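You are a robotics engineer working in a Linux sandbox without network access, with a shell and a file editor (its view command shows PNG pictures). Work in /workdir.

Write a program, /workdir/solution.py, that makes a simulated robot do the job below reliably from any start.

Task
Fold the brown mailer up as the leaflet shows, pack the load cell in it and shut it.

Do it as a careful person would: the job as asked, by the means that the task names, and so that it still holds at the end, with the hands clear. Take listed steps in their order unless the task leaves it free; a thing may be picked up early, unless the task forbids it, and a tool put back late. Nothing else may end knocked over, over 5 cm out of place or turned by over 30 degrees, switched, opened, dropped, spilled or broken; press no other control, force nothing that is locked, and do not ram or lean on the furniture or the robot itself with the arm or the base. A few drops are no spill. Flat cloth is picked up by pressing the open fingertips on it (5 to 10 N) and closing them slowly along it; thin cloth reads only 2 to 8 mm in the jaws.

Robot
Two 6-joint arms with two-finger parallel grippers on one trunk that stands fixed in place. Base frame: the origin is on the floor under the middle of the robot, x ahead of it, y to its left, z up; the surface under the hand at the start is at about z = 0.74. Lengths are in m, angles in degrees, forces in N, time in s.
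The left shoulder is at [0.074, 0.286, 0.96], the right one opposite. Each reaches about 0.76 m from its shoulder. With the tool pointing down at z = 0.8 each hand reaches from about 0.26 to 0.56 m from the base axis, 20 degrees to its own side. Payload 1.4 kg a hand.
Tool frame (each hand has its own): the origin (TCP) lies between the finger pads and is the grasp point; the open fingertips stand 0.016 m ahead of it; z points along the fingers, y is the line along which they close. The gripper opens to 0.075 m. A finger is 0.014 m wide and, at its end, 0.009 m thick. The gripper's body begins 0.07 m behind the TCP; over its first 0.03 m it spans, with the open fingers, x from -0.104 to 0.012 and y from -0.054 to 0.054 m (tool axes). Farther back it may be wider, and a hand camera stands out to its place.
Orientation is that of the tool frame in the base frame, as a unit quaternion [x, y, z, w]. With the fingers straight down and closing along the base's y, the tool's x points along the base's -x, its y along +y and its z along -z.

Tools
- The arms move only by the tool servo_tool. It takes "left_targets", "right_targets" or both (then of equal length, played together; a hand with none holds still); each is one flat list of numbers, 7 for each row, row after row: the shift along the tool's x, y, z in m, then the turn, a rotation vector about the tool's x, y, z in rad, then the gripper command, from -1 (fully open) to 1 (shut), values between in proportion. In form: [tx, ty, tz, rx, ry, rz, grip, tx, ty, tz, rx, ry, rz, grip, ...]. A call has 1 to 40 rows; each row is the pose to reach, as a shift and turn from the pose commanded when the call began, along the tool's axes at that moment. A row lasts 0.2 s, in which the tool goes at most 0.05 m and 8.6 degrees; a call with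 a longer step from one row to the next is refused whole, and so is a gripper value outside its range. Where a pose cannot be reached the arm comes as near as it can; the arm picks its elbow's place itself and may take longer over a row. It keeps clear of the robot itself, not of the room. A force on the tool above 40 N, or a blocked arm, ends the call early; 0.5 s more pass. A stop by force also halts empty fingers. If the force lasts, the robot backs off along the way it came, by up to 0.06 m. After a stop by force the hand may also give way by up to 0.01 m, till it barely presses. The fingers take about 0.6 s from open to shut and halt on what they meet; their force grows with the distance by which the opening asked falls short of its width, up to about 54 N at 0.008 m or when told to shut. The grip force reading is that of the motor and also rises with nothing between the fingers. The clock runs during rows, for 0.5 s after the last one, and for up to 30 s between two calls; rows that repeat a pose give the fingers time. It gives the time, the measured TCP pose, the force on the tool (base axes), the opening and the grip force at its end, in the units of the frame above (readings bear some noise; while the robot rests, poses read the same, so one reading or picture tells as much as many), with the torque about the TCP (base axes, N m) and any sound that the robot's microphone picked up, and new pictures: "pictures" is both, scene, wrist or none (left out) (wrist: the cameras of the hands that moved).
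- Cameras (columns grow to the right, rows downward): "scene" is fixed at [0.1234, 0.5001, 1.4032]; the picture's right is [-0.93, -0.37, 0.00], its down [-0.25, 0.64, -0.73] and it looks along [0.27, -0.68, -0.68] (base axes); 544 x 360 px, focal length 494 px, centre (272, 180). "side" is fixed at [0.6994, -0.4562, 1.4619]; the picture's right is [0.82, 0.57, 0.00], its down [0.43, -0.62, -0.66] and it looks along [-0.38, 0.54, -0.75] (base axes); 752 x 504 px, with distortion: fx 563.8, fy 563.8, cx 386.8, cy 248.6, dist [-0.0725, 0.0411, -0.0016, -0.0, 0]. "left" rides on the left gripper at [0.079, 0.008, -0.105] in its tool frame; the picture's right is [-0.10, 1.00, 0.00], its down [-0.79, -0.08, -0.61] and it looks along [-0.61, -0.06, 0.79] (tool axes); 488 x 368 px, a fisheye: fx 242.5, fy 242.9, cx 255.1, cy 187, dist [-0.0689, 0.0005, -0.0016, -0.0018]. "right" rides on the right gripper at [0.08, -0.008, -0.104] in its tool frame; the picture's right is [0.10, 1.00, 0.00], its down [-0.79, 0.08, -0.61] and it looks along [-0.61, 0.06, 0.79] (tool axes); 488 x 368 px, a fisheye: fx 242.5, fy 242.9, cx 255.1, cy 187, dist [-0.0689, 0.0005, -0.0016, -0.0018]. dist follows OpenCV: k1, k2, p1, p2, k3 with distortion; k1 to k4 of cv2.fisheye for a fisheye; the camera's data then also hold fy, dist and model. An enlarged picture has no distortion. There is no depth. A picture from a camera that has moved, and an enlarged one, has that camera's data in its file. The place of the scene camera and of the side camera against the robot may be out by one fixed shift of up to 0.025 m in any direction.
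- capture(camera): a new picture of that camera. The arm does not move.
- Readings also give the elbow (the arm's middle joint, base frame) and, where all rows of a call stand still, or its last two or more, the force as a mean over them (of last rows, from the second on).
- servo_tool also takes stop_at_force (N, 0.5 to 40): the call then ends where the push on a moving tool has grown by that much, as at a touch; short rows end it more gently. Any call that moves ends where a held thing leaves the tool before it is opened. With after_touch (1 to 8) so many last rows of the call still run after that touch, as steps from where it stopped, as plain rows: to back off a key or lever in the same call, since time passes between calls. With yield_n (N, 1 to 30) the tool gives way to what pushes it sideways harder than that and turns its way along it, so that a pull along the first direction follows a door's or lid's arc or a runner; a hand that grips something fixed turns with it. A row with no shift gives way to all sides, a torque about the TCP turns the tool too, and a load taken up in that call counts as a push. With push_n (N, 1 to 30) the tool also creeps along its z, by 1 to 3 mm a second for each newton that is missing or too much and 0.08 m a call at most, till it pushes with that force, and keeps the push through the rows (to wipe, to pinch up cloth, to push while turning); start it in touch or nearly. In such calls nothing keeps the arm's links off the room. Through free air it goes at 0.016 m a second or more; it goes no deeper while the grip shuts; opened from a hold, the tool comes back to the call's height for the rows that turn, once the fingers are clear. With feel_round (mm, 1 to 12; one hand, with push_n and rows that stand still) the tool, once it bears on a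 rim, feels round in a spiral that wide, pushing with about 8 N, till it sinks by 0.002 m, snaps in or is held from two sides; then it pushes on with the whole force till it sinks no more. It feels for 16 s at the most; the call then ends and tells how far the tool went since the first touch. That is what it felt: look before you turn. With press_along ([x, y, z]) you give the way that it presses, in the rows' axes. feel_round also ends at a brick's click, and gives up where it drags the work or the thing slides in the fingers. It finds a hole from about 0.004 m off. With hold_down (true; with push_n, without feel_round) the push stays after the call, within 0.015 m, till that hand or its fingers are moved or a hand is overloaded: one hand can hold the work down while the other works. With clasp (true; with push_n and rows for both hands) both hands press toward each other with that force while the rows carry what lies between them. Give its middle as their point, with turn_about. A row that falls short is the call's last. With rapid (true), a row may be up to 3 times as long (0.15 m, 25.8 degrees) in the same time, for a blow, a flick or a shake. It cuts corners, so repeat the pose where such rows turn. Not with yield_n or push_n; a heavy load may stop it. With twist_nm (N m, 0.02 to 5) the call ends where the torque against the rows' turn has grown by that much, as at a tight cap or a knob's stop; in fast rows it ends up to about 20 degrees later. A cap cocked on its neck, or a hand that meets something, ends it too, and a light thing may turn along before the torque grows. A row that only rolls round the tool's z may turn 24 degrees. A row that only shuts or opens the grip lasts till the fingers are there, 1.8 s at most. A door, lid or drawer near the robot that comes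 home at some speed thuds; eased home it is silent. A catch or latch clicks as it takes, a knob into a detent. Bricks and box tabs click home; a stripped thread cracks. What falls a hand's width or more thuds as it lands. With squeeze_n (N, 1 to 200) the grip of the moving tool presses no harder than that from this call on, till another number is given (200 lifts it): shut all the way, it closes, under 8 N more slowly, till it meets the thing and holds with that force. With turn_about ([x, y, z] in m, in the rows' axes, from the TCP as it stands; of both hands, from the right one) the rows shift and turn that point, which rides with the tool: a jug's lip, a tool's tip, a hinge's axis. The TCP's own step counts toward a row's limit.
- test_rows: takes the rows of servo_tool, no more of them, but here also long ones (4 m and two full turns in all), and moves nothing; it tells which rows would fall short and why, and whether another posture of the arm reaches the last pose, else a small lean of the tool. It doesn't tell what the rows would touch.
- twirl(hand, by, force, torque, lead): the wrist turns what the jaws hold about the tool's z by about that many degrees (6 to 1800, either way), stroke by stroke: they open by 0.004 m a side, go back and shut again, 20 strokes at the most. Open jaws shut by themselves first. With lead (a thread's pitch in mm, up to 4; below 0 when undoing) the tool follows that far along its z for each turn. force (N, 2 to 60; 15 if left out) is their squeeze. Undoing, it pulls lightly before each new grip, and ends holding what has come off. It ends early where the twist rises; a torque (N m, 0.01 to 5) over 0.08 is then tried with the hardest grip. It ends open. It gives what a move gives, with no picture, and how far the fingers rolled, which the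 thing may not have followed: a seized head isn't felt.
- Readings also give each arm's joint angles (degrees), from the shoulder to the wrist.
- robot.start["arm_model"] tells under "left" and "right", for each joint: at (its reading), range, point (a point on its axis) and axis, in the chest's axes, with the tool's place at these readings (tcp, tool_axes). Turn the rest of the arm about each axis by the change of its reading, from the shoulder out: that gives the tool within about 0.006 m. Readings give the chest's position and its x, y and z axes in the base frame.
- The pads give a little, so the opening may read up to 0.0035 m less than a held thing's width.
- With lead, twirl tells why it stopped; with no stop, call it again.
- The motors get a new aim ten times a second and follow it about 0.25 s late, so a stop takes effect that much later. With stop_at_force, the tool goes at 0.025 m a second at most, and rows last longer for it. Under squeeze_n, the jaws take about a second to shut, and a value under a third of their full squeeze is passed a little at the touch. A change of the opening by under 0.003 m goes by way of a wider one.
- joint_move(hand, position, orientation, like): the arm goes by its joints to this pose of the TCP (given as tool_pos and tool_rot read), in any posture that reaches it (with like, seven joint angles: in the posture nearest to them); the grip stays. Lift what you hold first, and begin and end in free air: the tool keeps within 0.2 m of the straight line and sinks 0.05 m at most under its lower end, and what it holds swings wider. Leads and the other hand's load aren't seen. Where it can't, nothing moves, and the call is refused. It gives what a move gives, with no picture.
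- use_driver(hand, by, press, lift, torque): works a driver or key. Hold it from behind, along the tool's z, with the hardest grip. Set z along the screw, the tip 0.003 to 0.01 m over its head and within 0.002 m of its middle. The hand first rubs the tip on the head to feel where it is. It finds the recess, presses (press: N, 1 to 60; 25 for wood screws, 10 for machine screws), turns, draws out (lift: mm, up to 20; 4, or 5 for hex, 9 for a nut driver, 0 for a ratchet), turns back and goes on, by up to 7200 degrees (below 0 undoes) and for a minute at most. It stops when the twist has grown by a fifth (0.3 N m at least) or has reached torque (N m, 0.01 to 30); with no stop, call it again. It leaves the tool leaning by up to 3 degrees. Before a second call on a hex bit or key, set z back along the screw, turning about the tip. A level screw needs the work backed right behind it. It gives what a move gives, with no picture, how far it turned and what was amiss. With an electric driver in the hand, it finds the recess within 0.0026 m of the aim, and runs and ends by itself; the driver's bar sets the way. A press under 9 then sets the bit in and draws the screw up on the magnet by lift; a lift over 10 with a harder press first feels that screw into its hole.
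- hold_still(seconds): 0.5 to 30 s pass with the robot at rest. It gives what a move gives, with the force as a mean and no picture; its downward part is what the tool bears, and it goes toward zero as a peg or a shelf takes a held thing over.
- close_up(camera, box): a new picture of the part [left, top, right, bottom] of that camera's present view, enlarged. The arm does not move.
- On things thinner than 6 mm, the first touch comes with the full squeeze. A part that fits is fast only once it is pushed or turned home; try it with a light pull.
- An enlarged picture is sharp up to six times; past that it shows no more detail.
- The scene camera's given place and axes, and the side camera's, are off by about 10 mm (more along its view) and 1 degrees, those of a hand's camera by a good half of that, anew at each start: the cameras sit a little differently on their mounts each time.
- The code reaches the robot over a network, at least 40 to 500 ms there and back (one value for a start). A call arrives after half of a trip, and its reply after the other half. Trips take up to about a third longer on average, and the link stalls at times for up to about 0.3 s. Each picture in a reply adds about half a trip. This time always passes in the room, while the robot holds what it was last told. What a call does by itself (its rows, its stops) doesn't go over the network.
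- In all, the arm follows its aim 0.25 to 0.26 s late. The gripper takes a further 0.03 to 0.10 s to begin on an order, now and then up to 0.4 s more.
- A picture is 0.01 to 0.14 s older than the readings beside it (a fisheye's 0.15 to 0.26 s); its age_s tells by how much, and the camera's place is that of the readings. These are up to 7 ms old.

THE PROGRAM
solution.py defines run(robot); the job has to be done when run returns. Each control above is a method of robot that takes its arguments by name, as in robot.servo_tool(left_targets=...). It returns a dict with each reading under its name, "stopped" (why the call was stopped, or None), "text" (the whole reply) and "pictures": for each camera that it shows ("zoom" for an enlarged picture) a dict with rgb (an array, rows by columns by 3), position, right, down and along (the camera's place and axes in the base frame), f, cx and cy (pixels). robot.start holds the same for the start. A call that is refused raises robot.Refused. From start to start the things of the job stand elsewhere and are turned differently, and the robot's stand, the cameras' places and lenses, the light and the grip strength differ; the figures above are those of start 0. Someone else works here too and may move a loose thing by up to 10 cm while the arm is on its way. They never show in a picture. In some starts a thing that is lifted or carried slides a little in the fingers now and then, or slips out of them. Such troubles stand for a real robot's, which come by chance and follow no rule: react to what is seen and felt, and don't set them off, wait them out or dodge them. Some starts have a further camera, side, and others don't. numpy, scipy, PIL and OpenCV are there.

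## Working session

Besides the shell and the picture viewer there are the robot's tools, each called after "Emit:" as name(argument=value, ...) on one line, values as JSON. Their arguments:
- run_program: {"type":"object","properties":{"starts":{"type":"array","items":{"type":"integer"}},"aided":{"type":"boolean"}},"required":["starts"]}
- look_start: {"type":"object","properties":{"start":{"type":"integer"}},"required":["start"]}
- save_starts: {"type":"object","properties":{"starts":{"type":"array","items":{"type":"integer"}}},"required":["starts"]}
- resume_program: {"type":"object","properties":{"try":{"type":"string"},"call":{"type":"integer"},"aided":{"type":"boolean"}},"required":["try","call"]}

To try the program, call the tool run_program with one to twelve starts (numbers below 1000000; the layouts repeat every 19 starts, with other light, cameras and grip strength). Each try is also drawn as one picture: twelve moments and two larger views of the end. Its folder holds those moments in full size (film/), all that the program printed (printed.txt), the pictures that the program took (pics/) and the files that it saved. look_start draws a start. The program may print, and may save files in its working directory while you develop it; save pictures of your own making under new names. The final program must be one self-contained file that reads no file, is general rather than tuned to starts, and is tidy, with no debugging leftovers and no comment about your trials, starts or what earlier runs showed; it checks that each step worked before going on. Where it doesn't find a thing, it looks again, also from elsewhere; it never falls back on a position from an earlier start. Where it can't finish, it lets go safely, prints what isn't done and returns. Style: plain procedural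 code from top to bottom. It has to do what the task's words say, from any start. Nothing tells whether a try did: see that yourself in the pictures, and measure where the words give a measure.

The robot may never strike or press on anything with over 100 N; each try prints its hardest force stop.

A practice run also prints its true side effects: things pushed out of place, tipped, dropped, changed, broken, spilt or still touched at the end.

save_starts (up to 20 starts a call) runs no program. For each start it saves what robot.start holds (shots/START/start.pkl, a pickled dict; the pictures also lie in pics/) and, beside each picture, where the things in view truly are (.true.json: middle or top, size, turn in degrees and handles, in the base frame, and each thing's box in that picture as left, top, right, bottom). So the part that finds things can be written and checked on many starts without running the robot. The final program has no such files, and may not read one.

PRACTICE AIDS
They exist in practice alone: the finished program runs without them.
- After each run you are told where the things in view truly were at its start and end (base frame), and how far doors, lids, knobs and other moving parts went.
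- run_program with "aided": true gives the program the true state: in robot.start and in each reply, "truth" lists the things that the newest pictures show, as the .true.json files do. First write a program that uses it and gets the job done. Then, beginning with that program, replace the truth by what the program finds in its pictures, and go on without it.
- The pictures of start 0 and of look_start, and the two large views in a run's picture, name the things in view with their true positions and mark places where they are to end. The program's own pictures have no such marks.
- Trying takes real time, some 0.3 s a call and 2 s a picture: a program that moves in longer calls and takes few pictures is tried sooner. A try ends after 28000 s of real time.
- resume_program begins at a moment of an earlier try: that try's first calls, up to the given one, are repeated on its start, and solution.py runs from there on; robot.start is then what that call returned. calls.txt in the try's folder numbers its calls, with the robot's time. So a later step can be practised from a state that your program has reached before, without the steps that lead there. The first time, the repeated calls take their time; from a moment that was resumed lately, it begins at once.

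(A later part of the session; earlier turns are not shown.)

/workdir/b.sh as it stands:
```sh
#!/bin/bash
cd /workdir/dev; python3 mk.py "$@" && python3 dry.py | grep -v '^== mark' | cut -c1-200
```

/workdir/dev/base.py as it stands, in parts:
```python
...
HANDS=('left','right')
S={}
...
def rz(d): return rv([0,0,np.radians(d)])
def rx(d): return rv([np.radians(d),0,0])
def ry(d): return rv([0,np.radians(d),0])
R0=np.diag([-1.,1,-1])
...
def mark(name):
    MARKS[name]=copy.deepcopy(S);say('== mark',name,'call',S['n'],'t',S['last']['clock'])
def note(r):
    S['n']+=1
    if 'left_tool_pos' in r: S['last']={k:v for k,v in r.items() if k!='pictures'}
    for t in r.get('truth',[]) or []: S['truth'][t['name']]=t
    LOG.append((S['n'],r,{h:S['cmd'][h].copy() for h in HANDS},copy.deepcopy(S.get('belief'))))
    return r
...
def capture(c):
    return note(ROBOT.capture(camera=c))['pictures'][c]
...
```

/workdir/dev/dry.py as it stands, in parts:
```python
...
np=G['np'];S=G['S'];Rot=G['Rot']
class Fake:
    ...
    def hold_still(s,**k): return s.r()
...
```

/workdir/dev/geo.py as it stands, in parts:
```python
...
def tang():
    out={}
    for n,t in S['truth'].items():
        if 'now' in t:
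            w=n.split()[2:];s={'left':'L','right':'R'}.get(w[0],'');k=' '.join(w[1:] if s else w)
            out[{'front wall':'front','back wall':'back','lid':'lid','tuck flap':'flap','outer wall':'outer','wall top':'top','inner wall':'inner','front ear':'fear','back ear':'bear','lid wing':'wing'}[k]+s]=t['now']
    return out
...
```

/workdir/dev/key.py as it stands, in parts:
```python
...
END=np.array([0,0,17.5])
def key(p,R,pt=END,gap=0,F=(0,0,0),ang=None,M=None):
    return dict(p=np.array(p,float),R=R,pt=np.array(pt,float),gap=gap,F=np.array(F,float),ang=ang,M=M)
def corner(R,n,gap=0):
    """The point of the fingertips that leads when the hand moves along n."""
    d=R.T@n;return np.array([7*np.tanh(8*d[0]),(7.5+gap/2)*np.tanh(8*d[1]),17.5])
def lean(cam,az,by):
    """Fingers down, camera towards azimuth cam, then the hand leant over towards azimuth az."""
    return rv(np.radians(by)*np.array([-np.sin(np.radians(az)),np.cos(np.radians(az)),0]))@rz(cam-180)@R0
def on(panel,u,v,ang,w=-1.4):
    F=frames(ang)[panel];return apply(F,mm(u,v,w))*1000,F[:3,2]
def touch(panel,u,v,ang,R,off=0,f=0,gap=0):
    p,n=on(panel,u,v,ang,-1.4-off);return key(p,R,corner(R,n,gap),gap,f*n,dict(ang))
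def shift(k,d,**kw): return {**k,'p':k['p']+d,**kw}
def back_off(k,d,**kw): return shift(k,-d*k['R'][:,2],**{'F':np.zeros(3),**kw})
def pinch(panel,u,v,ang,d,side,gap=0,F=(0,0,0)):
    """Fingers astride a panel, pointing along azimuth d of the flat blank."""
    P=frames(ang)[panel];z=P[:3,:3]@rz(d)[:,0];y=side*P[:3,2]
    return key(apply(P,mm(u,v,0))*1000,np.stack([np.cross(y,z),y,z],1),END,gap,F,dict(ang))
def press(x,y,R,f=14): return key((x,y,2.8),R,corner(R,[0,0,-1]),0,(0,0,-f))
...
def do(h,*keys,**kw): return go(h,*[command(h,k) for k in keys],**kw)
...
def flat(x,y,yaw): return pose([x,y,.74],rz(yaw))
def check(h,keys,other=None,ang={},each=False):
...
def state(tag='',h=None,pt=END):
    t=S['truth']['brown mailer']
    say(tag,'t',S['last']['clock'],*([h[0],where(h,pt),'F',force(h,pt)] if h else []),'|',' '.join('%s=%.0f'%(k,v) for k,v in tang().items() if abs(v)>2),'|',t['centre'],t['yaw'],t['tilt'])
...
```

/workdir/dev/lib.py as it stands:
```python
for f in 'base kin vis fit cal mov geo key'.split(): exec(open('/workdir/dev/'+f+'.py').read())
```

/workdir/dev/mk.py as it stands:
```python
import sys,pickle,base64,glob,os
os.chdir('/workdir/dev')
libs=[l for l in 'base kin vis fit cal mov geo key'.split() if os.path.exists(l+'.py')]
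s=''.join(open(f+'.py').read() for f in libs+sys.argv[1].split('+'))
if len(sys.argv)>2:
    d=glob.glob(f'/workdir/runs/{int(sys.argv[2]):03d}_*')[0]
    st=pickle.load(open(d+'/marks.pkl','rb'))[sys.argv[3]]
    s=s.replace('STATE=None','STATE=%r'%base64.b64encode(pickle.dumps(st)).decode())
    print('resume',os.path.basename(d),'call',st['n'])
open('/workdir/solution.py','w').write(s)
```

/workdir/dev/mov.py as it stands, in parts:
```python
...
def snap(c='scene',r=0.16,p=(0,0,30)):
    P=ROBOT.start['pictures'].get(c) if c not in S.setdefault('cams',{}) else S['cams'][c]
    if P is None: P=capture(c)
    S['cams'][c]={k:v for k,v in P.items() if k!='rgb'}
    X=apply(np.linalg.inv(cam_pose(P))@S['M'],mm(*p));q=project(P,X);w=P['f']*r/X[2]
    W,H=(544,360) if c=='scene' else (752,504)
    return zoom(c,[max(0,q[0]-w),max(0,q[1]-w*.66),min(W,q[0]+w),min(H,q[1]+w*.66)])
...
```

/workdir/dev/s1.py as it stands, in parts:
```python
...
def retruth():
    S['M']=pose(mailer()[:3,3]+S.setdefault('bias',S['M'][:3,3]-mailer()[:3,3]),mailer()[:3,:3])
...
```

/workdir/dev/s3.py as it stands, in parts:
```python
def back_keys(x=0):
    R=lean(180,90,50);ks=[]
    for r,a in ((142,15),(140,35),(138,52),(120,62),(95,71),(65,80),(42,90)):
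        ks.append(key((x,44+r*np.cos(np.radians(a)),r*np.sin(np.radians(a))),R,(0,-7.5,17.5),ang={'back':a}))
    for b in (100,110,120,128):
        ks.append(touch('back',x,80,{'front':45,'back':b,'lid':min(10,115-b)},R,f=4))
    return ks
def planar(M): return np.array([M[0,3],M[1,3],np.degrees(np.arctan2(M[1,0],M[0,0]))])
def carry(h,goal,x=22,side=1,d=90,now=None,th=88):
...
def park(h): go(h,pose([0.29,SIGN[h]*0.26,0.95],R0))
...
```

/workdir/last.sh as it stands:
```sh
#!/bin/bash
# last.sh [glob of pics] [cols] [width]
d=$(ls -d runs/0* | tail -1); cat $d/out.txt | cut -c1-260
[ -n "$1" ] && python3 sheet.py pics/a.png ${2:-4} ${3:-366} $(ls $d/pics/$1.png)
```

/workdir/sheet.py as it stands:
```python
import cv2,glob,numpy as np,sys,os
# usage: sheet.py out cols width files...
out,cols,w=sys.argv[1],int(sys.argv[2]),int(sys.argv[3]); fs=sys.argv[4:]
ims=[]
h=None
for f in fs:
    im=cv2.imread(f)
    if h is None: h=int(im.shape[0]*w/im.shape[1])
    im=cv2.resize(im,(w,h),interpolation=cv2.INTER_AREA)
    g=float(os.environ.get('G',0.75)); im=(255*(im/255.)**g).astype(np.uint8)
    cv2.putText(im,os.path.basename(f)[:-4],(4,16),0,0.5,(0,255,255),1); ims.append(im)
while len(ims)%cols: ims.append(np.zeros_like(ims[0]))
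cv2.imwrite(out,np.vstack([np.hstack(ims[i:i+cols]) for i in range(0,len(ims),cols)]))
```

View /workdir/pics/a.png

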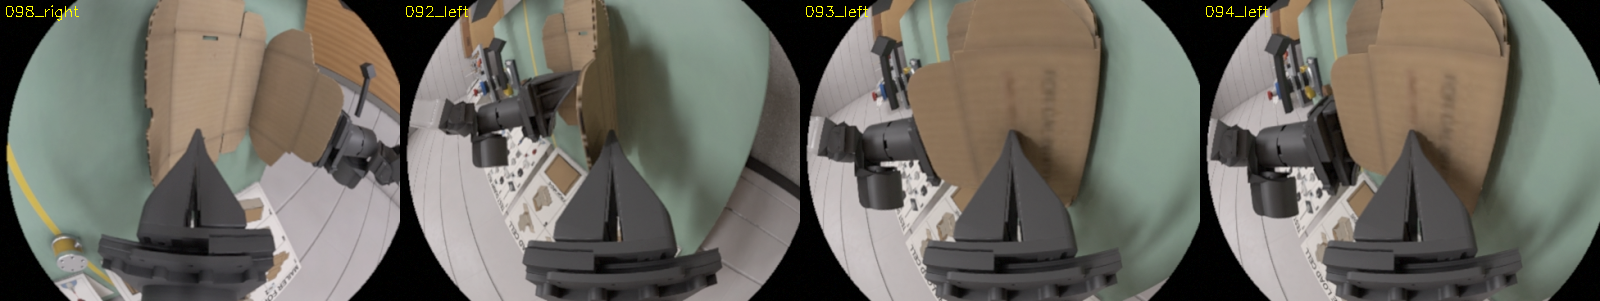

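```bash
cd /workdir/dev; python3 - <<'E'
s=open('s3.py').read()
a=s.index("def back_keys");b=s.index("def planar")
s=s[:a]+"""def back_keys(x=0):
    R=lean(180,90,62);P=lambda r,a,R=R:key((x,44+r*np.cos(np.radians(a)),r*np.sin(np.radians(a))),R,(0,-7.5,17.5),ang={'back':a})
    up=[P(149,12),P(148,25),P(147,40),P(145,55),P(143,70),P(141,85),P(139,100),P(137,112)]
    down=[P(139,100),P(140,85),P(138,70),P(120,66),P(90,63),P(60,58),P(42,54)]
    R=lean(180,90,50)
    over=[touch('back',x,86,{'back':b},lean(180,90,l),f=f) for b,l,f in ((70,60,2),(85,55,3),(100,50,3.5),(110,45,4),(120,40,4),(128,35,4))]
    return up,down,over
"""+s[b:]
open('s3.py','w').write(s)
E
cat > e12.py <<'E'
def main():
    retruth();H=lean(180,-90,40);k=press(0,-22,H,20)
    up,down,over=back_keys()
    for part in (up[:2],up[2:4],up[4:6],up[6:],down[:3],down[3:5],down[5:],over[:3],over[3:]):
        do('left',*part,step=.015,hold=1,pictures='wrist');state(part[-1]['p'],'left',part[-1]['pt'])
    note(ROBOT.hold_still(seconds=10))
    do('left',*[shift(k,0,F=np.zeros(3)) for k in over[::-1]],back_off(over[0],110))
    do('right',shift(k,0,F=np.zeros(3)),back_off(k,90),pictures='both');retruth();state('back done');mark('back')
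E
../b.sh s1+s3+e12 30 backhold | grep -v rtable
```

```text
resume 030_start10 call 61
```

Emit:
resume_program(try="030_start10", call=61, aided=true)

```text
start 10: the program ran to its end; ended at 160 s after 12 calls; force stops 0; side effects: none; picture: runs/032_start10/film.png
truly, at the start (base frame, m): brown mailer middle [0.4, 0.043, 0.741], turned -73.0 degrees; load cell middle [0.547, -0.141, 0.758], turned 27.0 degrees; brown mailer inside top [0.404, 0.044, 0.743], turned -73.0 degrees; brown mailer left front ear middle [0.31, 0.108, 0.741], turned to -0.0 degrees (shut 90.0, open 0.0); red cable nut middle [0.435, -0.377, 0.897], turned -90.0 degrees; brown mailer left outer wall middle [0.371, 0.137, 0.741], turned to -0.0 degrees (shut 90.0, open 0.0); cable bushing middle [0.435, -0.377, 0.881], turned -90.0 degrees; brown mailer left wall top middle [0.363, 0.163, 0.741], turned to -0.0 degrees (shut 90.0, open 0.0); brown mailer front wall middle [0.335, 0.023, 0.741], turned to 0.0 degrees (shut 90.0, open 0.0); blue head plate middle [0.435, -0.377, 0.869], turned -90.0 degrees; brown mailer left inner wall middle [0.355, 0.189, 0.741], turned to -0.0 degrees (shut 90.0, open 0.0); rubber middle [0.435, -0.377, 0.855], turned -90.0 degrees; neck disc middle [0.435, -0.377, 0.842], turned -90.0 degrees; brown mailer left back ear middle [0.438, 0.148, 0.741], turned to 0.0 degrees (shut 90.0, open 0.0); rubber middle [0.435, -0.377, 0.83], turned -90.0 degrees; brown mailer back wall middle [0.466, 0.064, 0.741], turned to -0.0 degrees (shut 90.0, open 0.0)
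truly, at the end (base frame, m): brown mailer middle [0.396, 0.089, 0.741], turned -1.0 degrees; load cell middle [0.547, -0.141, 0.758], turned 27.0 degrees; brown mailer inside top [0.396, 0.093, 0.743], turned -1.0 degrees; brown mailer front wall middle [0.395, 0.025, 0.755], turned to 35.5 degrees (shut 90.0, open 0.0); brown mailer tuck flap middle [0.397, 0.187, 0.886], turned to 1.4 degrees (shut 90.0, open 0.0); brown mailer lid middle [0.397, 0.165, 0.827], turned to -0.4 degrees (shut 90.0, open 0.0); brown mailer left front ear middle [0.306, 0.027, 0.755], turned to 0.0 degrees (shut 90.0, open 0.0); brown mailer right front ear middle [0.483, 0.025, 0.755], turned to 0.2 degrees (shut 90.0, open 0.0); brown mailer left lid wing middle [0.318, 0.166, 0.827], turned to 0.9 degrees (shut 90.0, open 0.0); brown mailer right lid wing middle [0.476, 0.164, 0.827], turned to 0.1 degrees (shut 90.0, open 0.0); brown mailer back wall middle [0.397, 0.141, 0.765], turned to 69.5 degrees (shut 90.0, open 0.0); brown mailer left outer wall middle [0.298, 0.09, 0.742], turned to 0.6 degrees (shut 90.0, open 0.0); brown mailer right outer wall middle [0.494, 0.087, 0.742], turned to 0.3 degrees (shut 90.0, open 0.0); brown mailer left back ear middle [0.308, 0.142, 0.763], turned to 1.0 degrees (shut 90.0, open 0.0); brown mailer right back ear middle [0.485, 0.139, 0.763], turned to 0.1 degrees (shut 90.0, open 0.0); brown mailer left wall top middle [0.27, 0.09, 0.742], turned to -0.0 degrees (shut 90.0, open 0.0)
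truly, parts that move: brown mailer left front ear turns from 90 (shut) to 0 (open) degrees: -0 at the start, -0 to -0 on the way, 0 at the end; brown mailer left outer wall turns from 90 (shut) to 0 (open) degrees: -0 at the start, -0 to 0.6 on the way, 0.6 at the end; brown mailer left wall top turns from 90 (shut) to 0 (open) degrees: -0 at the start, -0 to -0 on the way, -0 at the end; brown mailer front wall turns from 90 (shut) to 0 (open) degrees: 0 at the start, 0 to 35.5 on the way, 35.5 at the end; brown mailer left inner wall turns from 90 (shut) to 0 (open) degrees: -0 at the start, -0 to -0 on the way, -0 at the end; brown mailer left back ear turns from 90 (shut) to 0 (open) degrees: 0 at the start, 0 to 1 on the way, 1 at the end; brown mailer back wall turns from 90 (shut) to 0 (open) degrees: -0 at the start, -0 to 121.8 on the way, 69.5 at the end; brown mailer tuck flap turns from 90 (shut) to 0 (open) degrees: 0.9 at the start, 0.9 to 3.1 on the way, 1.4 at the end
```

```bash
cd /workdir; ./last.sh; d=$(ls -d runs/0* | tail -1);  python3 sheet.py pics/a.png 5 320 $(ls $d/pics/*left.png | tail -9) $(ls $d/pics/*right.png | tail -1)
```

```text
[  0.  178.1  62.5] t 128.6 l [ -1.4 181.7  55.4] F [ 0.2 -0.5  1.3] | front=36 back=13 lid=10 flap=3 | [0.396, 0.089, 0.741] -1.0 0
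[  0.  127.2 118.8] t 130.7 l [ -0.8 133.  113.4] F [ 0.5 -2.1  0.2] | front=36 back=40 lid=12 flap=3 | [0.396, 0.089, 0.741] -1.0 0
[  0.   56.3 140.5] t 132.8 l [ -0.7  58.6 140.8] F [ 0.6 -1.6 -0.7] | front=36 back=74 lid=10 flap=2 | [0.396, 0.089, 0.741] -1.0 0
[  0.   -7.3 127. ] t 134.7 l [ -0.6  -7.2 130.9] F [ 0.3 -0.8 -1.1] | front=36 back=102 lid=9 | [0.396, 0.089, 0.741] -1.0 0
[  0.   91.2 129.7] t 137.1 l [ -0.2  90.6 131. ] F [ 0.1 -0.  -0.2] | front=36 back=65 lid=3 | [0.396, 0.089, 0.741] -1.0 0
[ 0.  84.9 80.2] t 139.0 l [ 2.  85.3 85.4] F [ 0.  -1.3 -1.4] | front=36 back=58 | [0.396, 0.089, 0.741] -1.0 0
[ 0.  68.7 34. ] t 140.9 l [ 1.5 69.6 36.3] F [ 0.2 -1.2 -0.9] | front=36 back=51 | [0.396, 0.089, 0.741] -1.0 0
[ 0.  38.1 43. ] t 142.6 l [-2.4 34.  46.9] F [ 0.5 -2.5 -1.3] | front=36 back=92 | [0.396, 0.089, 0.741] -1.0 0
[ 0.  19.2 35.4] t 144.1 l [-3.3 11.9 39.9] F [ 0.4 -1.2 -2.9] | front=36 back=122 | [0.396, 0.089, 0.741] -1.0 0
back done t 159.6 | front=36 back=70 | [0.396, 0.089, 0.741] -1.0 0
== mark back call 73 t 159.6
== mark end call 73 t 159.6
```

View /workdir/pics/a.png

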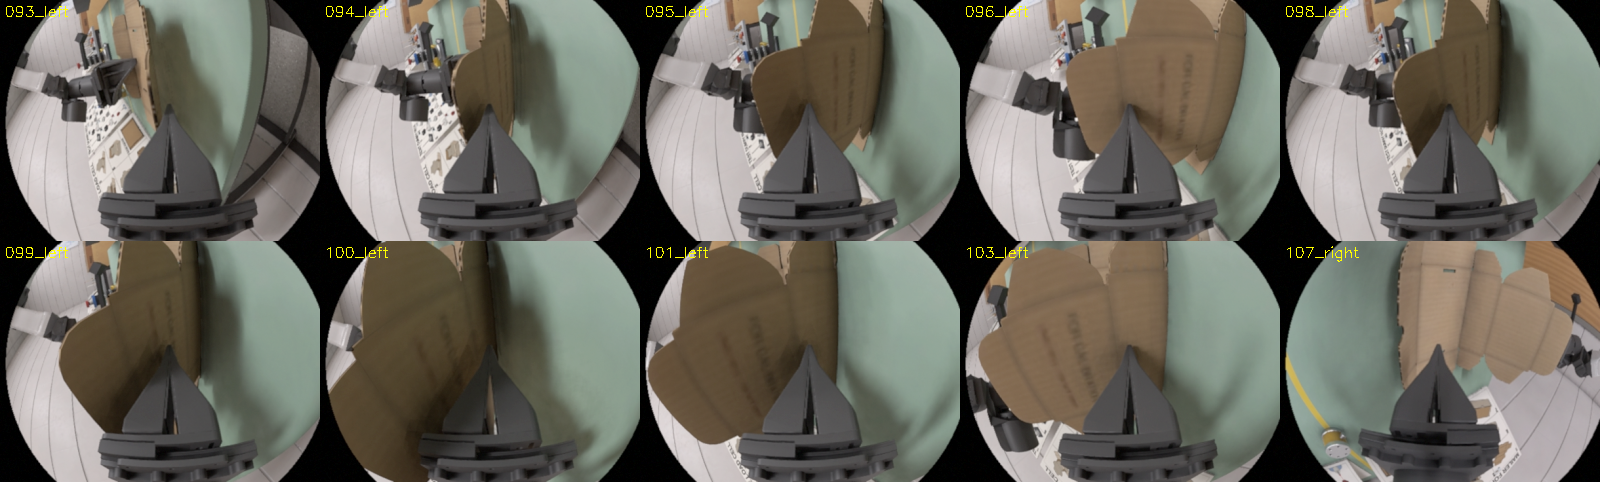

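```bash
cd /workdir/dev; cat > s4.py <<'E'
SIDE={'left':-1,'right':1};TAG={'left':'L','right':'R'}
def other(h): return HANDS[h=='left']
def mirrored(s,az): return az if s>0 else 180-az
def wall_hold(h,a=90,gap=0,f=3,x=35,tilt=45,v=-74):
    s=SIDE[h];return pinch('front',s*x,v,{'front':a},90+s*tilt,-s,gap,(0,0,-f))
def ear_keys(h,wall,ang,to=155):
    s=SIDE[h];name=wall[0]+'ear'+TAG[h];v=-62 if wall=='front' else 60
    R=lean(mirrored(s,-20),mirrored(s,-10 if wall=='front' else -25),48)
    A=lambda a:{**ang,name:a}
    ks=[touch(name,s*99,v,A(0),R,8)]+[touch(name,s*99,v,A(a),R,f=1.5) for a in np.linspace(10,to,9)]
    return ks
def side_R(s,out,front): return rx(front)@ry(s*out)@rz(-90-180)@R0
def side_keys(h,ang,y=-8,front=35):
    s=SIDE[h];t=TAG[h];ks=[]
    for o,tp,i,out in ((15,3,2,55),(35,5,3,55),(55,6,4,50),(75,8,5,45),(90,12,8,40),(90,25,20,30),(90,40,35,20),(90,52,48,10)):
        A={**ang,'outer'+t:o,'top'+t:tp,'inner'+t:i}
        ks.append(touch('inner'+t,s*158,y,A,side_R(s,out,front*min(1,o/75)),f=1.5))
    return ks
def straddle_keys(h,ang,y=-8,front=35):
    s=SIDE[h];t=TAG[h];ks=[]
    for tp,i,xo,out in ((52,48,84,5),(62,58,80,0),(70,68,76,0),(78,78,74.6,0),(90,90,74.6,0)):
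        A={**ang,'outer'+t:90,'top'+t:tp,'inner'+t:i};p,n=on('inner'+t,s*158,y,A)
        R=side_R(s,out,front);gap=xo-s*p[0];k=key(p,R,corner(R,[-s,0,0])*[0,0,1]+[0,-s*np.sign(R[0,1])*gap/2,0],gap,(0,0,0),A);ks.append(k)
    return ks
E
cat > a10.py <<'E'
exec(open('/workdir/dev/lib.py').read());exec(open('s3.py').read());exec(open('s4.py').read())
S['dq']={h:np.zeros(6) for h in HANDS}
A={'front':90,'back':75};B={**A,'fearL':85,'fearR':85,'bearL':85,'bearR':85}
print(wall_hold('right')['R'],wall_hold('left')['R'])
for P in ((.43,.03,-90),(.43,.15,-90)):
  S['M']=flat(*P);print(P)
  for h in HANDS:
    H=wall_hold(other(h))
    for w in ('front','back'): print(h,w,check(h,ear_keys(h,w,A),H))
    print(h,'side',check(h,side_keys(h,B),H))
    print(h,'strad',check(h,straddle_keys(h,B),H))
E
python3 a10.py
```

```text
[[ 0.7 -0.  -0.7]
 [ 0.  -1.   0. ]
 [-0.7 -0.  -0.7]] [[-0.7  0.   0.7]
 [ 0.   1.   0. ]
 [-0.7  0.  -0.7]]
(0.43, 0.03, -90)
left front lreach=40@0 ldeck=93@0 ltable=12@5 l_fearL=0@9 rreach=51@0 rdeck=125@0 rtable=40@0 r_front=-1@0 hands=28@9
left back lreach=50@7 ldeck=130@7 ltable=14@1 l_wingL=-1@0 rreach=51@0 rdeck=125@0 rtable=40@0 r_front=-1@0 hands=20@9
left side lreach=32@1 ldeck=49@7 ltable=19@0 l_innerL=11@0 rreach=51@0 rdeck=125@0 rtable=40@0 r_front=-1@0 hands=-1@7
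left strad lreach=52@0 ldeck=45@0 ltable=43@4 l_outerL=0@3 rreach=51@0 rdeck=125@0 rtable=40@0 r_front=-1@0 hands=12@1
right front rreach=42@0 rdeck=93@0 rtable=12@5 r_fearR=0@9 lreach=47@0 ldeck=125@0 ltable=40@0 l_front=-1@0 hands=28@9
right back rreach=56@0 rdeck=128@7 rtable=14@1 r_wingR=-1@0 lreach=47@0 ldeck=125@0 ltable=40@0 l_front=-1@0 hands=20@9
right side rreach=33@0 rdeck=49@7 rtable=19@0 r_innerR=11@0 lreach=47@0 ldeck=125@0 ltable=40@0 l_front=-1@0 hands=-1@7
right strad rreach=63@0 rdeck=45@0 rtable=43@4 r_outerR=0@3 lreach=47@0 ldeck=125@0 ltable=40@0 l_front=-1@0 hands=12@1
(0.43, 0.15, -90)
left front lreach=36@0 ldeck=93@0 ltable=12@5 l_fearL=0@9 rreach=57@0 rdeck=125@0 rtable=40@0 r_front=-1@0 hands=28@9
left back lreach=43@0 ldeck=145@7 ltable=14@1 l_wingL=-1@0 rreach=57@0 rdeck=125@0 rtable=40@0 r_front=-1@0 hands=20@9
left side lreach=26@0 ldeck=49@7 ltable=19@0 l_innerL=11@0 rreach=57@0 rdeck=125@0 rtable=40@0 r_front=-1@0 hands=-1@7
left strad lreach=38@4 ldeck=45@0 ltable=43@4 l_outerL=0@3 rreach=57@0 rdeck=125@0 rtable=40@0 r_front=-1@0 hands=12@1
right front rreach=56@0 rdeck=93@0 rtable=12@5 r_fearR=0@9 lreach=32@0 ldeck=125@0 ltable=40@0 l_front=-1@0 hands=28@9
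right back rreach=65@0 rdeck=127@7 rtable=14@1 r_wingR=-1@0 lreach=32@0 ldeck=125@0 ltable=40@0 l_front=-1@0 hands=20@9
right side rreach=40@0 rdeck=49@7 rtable=19@0 r_innerR=11@0 lreach=32@0 ldeck=125@0 ltable=40@0 l_front=-1@0 hands=-1@7
right strad rreach=58@1 rdeck=45@0 rtable=43@4 r_outerR=0@3 lreach=32@0 ldeck=125@0 ltable=40@0 l_front=-1@0 hands=12@1
```

```bash
cd /workdir/dev; cat >> s4.py <<'E'
def free(k,**kw): return {**k,'F':np.zeros(3),**kw}
def see(tag,h=None,pt=END,move=False):
    capture(h or 'scene')
    if move: retruth()
    state(tag,h,pt)
def take_wall(h):
    a=tang()['front'];b=max(a+12,65);k={**wall_hold(h,a,30,0),'R':wall_hold(h,b)['R']}
    do(h,shift(back_off(k,45),(0,0,40)),back_off(k,45),k)
    do(h,{**k,'gap':0},squeeze_n=45)
    do(h,*[wall_hold(h,u) for u in np.linspace(b,90,3)],hold=1);see('held',h,move=True)
def drop_wall(h):
    do(h,wall_hold(h,80),wall_hold(h,62,f=1));k=wall_hold(h,62,40,0)
    do(h,k,squeeze_n=200);do(h,back_off(k,45),shift(back_off(k,70),(0,0,50)));see('dropped',h,move=True)
def fold_ear(h,wall):
    ks=ear_keys(h,wall,tang());s=SIDE[h]
    do(h,shift(ks[0],(s*60,0,60)),shift(ks[0],(s*30,0,5)),ks[0])
    do(h,*ks[1:],step=.012,hold=6);see(wall+' ear',h,ks[-1]['pt'])
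    do(h,*[free(k) for k in ks[-1:3:-2]],shift(free(ks[4]),(s*40,0,40)));see('  rest',h)
E
cat > e14.py <<'E'
def main():
    retruth();park('left')
    carry('right',(.40,.09,-90),x=22,side=-1);see('carried','right',move=True);mark('II')
    take_wall('right')
    fold_ear('left','front');fold_ear('left','back');park('left');drop_wall('right');park('right')
    take_wall('left')
    fold_ear('right','front');fold_ear('right','back');mark('ears');snap('scene',.2)
E
../b.sh s1+s3+s4+e14 32 back
```

```text
resume 032_start10 call 73
  File "solution.py", line 33, in run
  File "solution.py", line 580, in main
  File "solution.py", line 512, in carry
  File "solution.py", line 426, in do
  File "solution.py", line 424, in command
    if ik(h,C)[1]<0.5 or m<-5: raise RuntimeError(f'out of reach {h} {q} {k["p"]}')
RuntimeError: out of reach right [  27.9   31.2  121.9    0.8   49.  -144.5] [  22.  -100.1   53.7]
```

```bash
cd /workdir/dev; cat >> s4.py <<'E'
def move_held(h,k,goal):
    A=planar(S['M']);D=np.array(goal)-A;D[2]=(D[2]+180)%360-180
    do(h,*[{**k,'M':flat(*(A+u*D))} for u in np.linspace(0,1,10)],step=.02,turn=6,hold=1);S['M']=flat(*goal)
E
cat > e14.py <<'E'
def main():
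    retruth();park('left')
    carry('right',(.39,.07,-62),x=22,side=1);see('carried','right',move=True);mark('II')
    do('right',key((60,-60,120),lean(-90,-60,30)))
    take_wall('right');move_held('right',wall_hold('right'),(.43,.09,-90));see('moved','right',move=True);mark('heldR')
    fold_ear('left','front');fold_ear('left','back');park('left');drop_wall('right');park('right')
    take_wall('left')
    fold_ear('right','front');fold_ear('right','back');mark('ears');snap('scene',.2)
E
../b.sh s1+s3+s4+e14 32 back
```

```text
resume 032_start10 call 73
DRY 84 {'ltable': -3}
DRY 98 {'rtable': -1}
```

Emit:
resume_program(try="032_start10", call=73, aided=true)

```text
start 10: the program ran to its end; ended at 247 s after 45 calls; force stops 0; side effects: cell box front is still touched; picture: runs/033_start10/film.png
truly, at the start (base frame, m): brown mailer middle [0.4, 0.043, 0.741], turned -73.0 degrees; load cell middle [0.547, -0.141, 0.758], turned 27.0 degrees; brown mailer inside top [0.404, 0.044, 0.743], turned -73.0 degrees; brown mailer left front ear middle [0.31, 0.108, 0.741], turned to -0.0 degrees (shut 90.0, open 0.0); red cable nut middle [0.435, -0.377, 0.897], turned -90.0 degrees; brown mailer left outer wall middle [0.371, 0.137, 0.741], turned to -0.0 degrees (shut 90.0, open 0.0); cable bushing middle [0.435, -0.377, 0.881], turned -90.0 degrees; brown mailer left wall top middle [0.363, 0.163, 0.741], turned to -0.0 degrees (shut 90.0, open 0.0); brown mailer front wall middle [0.335, 0.023, 0.741], turned to 0.0 degrees (shut 90.0, open 0.0); blue head plate middle [0.435, -0.377, 0.869], turned -90.0 degrees; brown mailer left inner wall middle [0.355, 0.189, 0.741], turned to -0.0 degrees (shut 90.0, open 0.0); rubber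 middle [0.435, -0.377, 0.855], turned -90.0 degrees; neck disc middle [0.435, -0.377, 0.842], turned -90.0 degrees; brown mailer left back ear middle [0.438, 0.148, 0.741], turned to 0.0 degrees (shut 90.0, open 0.0); rubber middle [0.435, -0.377, 0.83], turned -90.0 degrees; brown mailer back wall middle [0.466, 0.064, 0.741], turned to -0.0 degrees (shut 90.0, open 0.0)
truly, at the end (base frame, m): brown mailer middle [0.456, 0.111, 0.741], turned -84.0 degrees; load cell middle [0.547, -0.141, 0.758], turned 27.0 degrees; brown mailer inside top [0.46, 0.111, 0.743], turned -84.0 degrees; brown mailer left front ear middle [0.422, 0.18, 0.765], turned to 79.8 degrees (shut 90.0, open 0.0); brown mailer front wall middle [0.412, 0.106, 0.766], turned to 88.1 degrees (shut 90.0, open 0.0); brown mailer right wall top middle [0.471, -0.014, 0.742], turned to 0.0 degrees (shut 90.0, open 0.0); brown mailer right inner wall middle [0.474, -0.041, 0.742], turned to 0.0 degrees (shut 90.0, open 0.0); brown mailer left outer wall middle [0.445, 0.208, 0.742], turned to 0.7 degrees (shut 90.0, open 0.0); brown mailer right back ear middle [0.502, 0.043, 0.77], turned to 82.7 degrees (shut 90.0, open 0.0); brown mailer right outer wall middle [0.467, 0.013, 0.742], turned to 0.5 degrees (shut 90.0, open 0.0); brown mailer right lid wing middle [0.548, 0.041, 0.824], turned to 0.1 degrees (shut 90.0, open 0.0); brown mailer right front ear middle [0.438, 0.032, 0.765], turned to 71.3 degrees (shut 90.0, open 0.0); brown mailer left wall top middle [0.442, 0.236, 0.742], turned to -0.0 degrees (shut 90.0, open 0.0); brown mailer left back ear middle [0.5, 0.205, 0.762], turned to 1.0 degrees (shut 90.0, open 0.0); brown mailer back wall middle [0.511, 0.117, 0.764], turned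 to 64.6 degrees (shut 90.0, open 0.0); brown mailer left inner wall middle [0.439, 0.263, 0.743], turned to -0.0 degrees (shut 90.0, open 0.0)
truly, parts that move: brown mailer left front ear turns from 90 (shut) to 0 (open) degrees: -0 at the start, -0 to 148.3 on the way, 79.8 at the end; brown mailer left outer wall turns from 90 (shut) to 0 (open) degrees: -0 at the start, -0 to 0.8 on the way, 0.7 at the end; brown mailer left wall top turns from 90 (shut) to 0 (open) degrees: -0 at the start, -0 to -0 on the way, -0 at the end; brown mailer front wall turns from 90 (shut) to 0 (open) degrees: 0 at the start, 0 to 88.4 on the way, 88.1 at the end; brown mailer left inner wall turns from 90 (shut) to 0 (open) degrees: -0 at the start, -0 to -0 on the way, -0 at the end; brown mailer left back ear turns from 90 (shut) to 0 (open) degrees: 0 at the start, 0 to 1 on the way, 1 at the end; brown mailer back wall turns from 90 (shut) to 0 (open) degrees: -0 at the start, -0 to 121.7 on the way, 64.6 at the end; brown mailer tuck flap turns from 90 (shut) to 0 (open) degrees: 0.9 at the start, 0.9 to 3.1 on the way, 1.3 at the end
```

```bash
cd /workdir; cat > last.sh <<'E'
#!/bin/bash
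# last.sh [n last pics] [cols] [width]
d=$(ls -d runs/0* | tail -1); cat $d/out.txt | cut -c1-260
[ -n "$1" ] && python3 sheet.py pics/a.png ${2:-4} ${3:-366} $(ls $d/pics/*.png | tail -$1)
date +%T
E
./last.sh 15 5 320
```

```text
carried t 173.1 r [ 25.8 -86.7  79.9] F [-0.1 -0.   1. ] | front=48 back=65 | [0.407, 0.089, 0.741] -57.0 0
== mark II call 80 t 173.1
held t 184.6 r [ 37.5 -51.4  33.9] F [-0.5  0.2 -3.6] | front=88 back=63 | [0.41, 0.096, 0.742] -55.0 0
moved t 187.6 r [ 37.7 -48.9  34.9] F [ 0.5 -1.6 -2.3] | front=86 back=64 | [0.446, 0.096, 0.742] -88.0 1
== mark heldR call 87 t 187.6
front ear t 196.2 l [-45.4 -34.1  17. ] F [-0.2 -1.6  1.4] | fearL=148 front=85 back=64 | [0.445, 0.096, 0.742] -88.0 1
  rest t 198.2 l [-125.6  -29.5   53.6] F [-1.1 -0.5  2.1] | fearL=80 front=85 back=64 | [0.445, 0.096, 0.742] -88.0 1
back ear t 205.1 l [-44.   44.9  26.4] F [ 0.6  0.6 -1.1] | fearL=80 front=86 back=64 | [0.444, 0.096, 0.742] -88.0 1
  rest t 207.1 l [-131.    31.8   59.1] F [-0.4 -0.2  1.2] | fearL=80 front=86 back=64 | [0.444, 0.096, 0.742] -88.0 1
dropped t 214.9 r [ 86.7 -89.6 120.7] F [ 1.1 -0.8  1.2] | fearL=80 front=50 back=64 | [0.45, 0.103, 0.741] -86.0 0
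held t 227.1 l [-34.5 -43.6  32.7] F [-0.1 -0.7 -2.8] | fearL=80 front=88 back=64 | [0.453, 0.104, 0.741] -85.0 0
front ear t 236.1 r [ 53.7 -29.1  15.7] F [-2.7 -1.2 -0.7] | fearL=80 front=88 back=64 fearR=152 | [0.456, 0.108, 0.742] -84.0 0
  rest t 238.1 r [125.6 -26.8  54.5] F [ 0.7 -0.4  1.1] | fearL=80 front=88 back=64 fearR=83 | [0.456, 0.108, 0.742] -84.0 0
back ear t 244.7 r [49.1 47.  28. ] F [-2.1  1.  -2.1] | fearL=80 front=88 back=65 fearR=83 bearR=153 | [0.457, 0.111, 0.742] -83.0 0
  rest t 246.7 r [130.2  34.9  60.2] F [ 0.8 -0.6  1.2] | fearL=80 front=88 back=65 fearR=71 bearR=83 | [0.456, 0.111, 0.741] -84.0 0
== mark ears call 117 t 246.7
== mark end call 118 t 246.7
09:18:03
```

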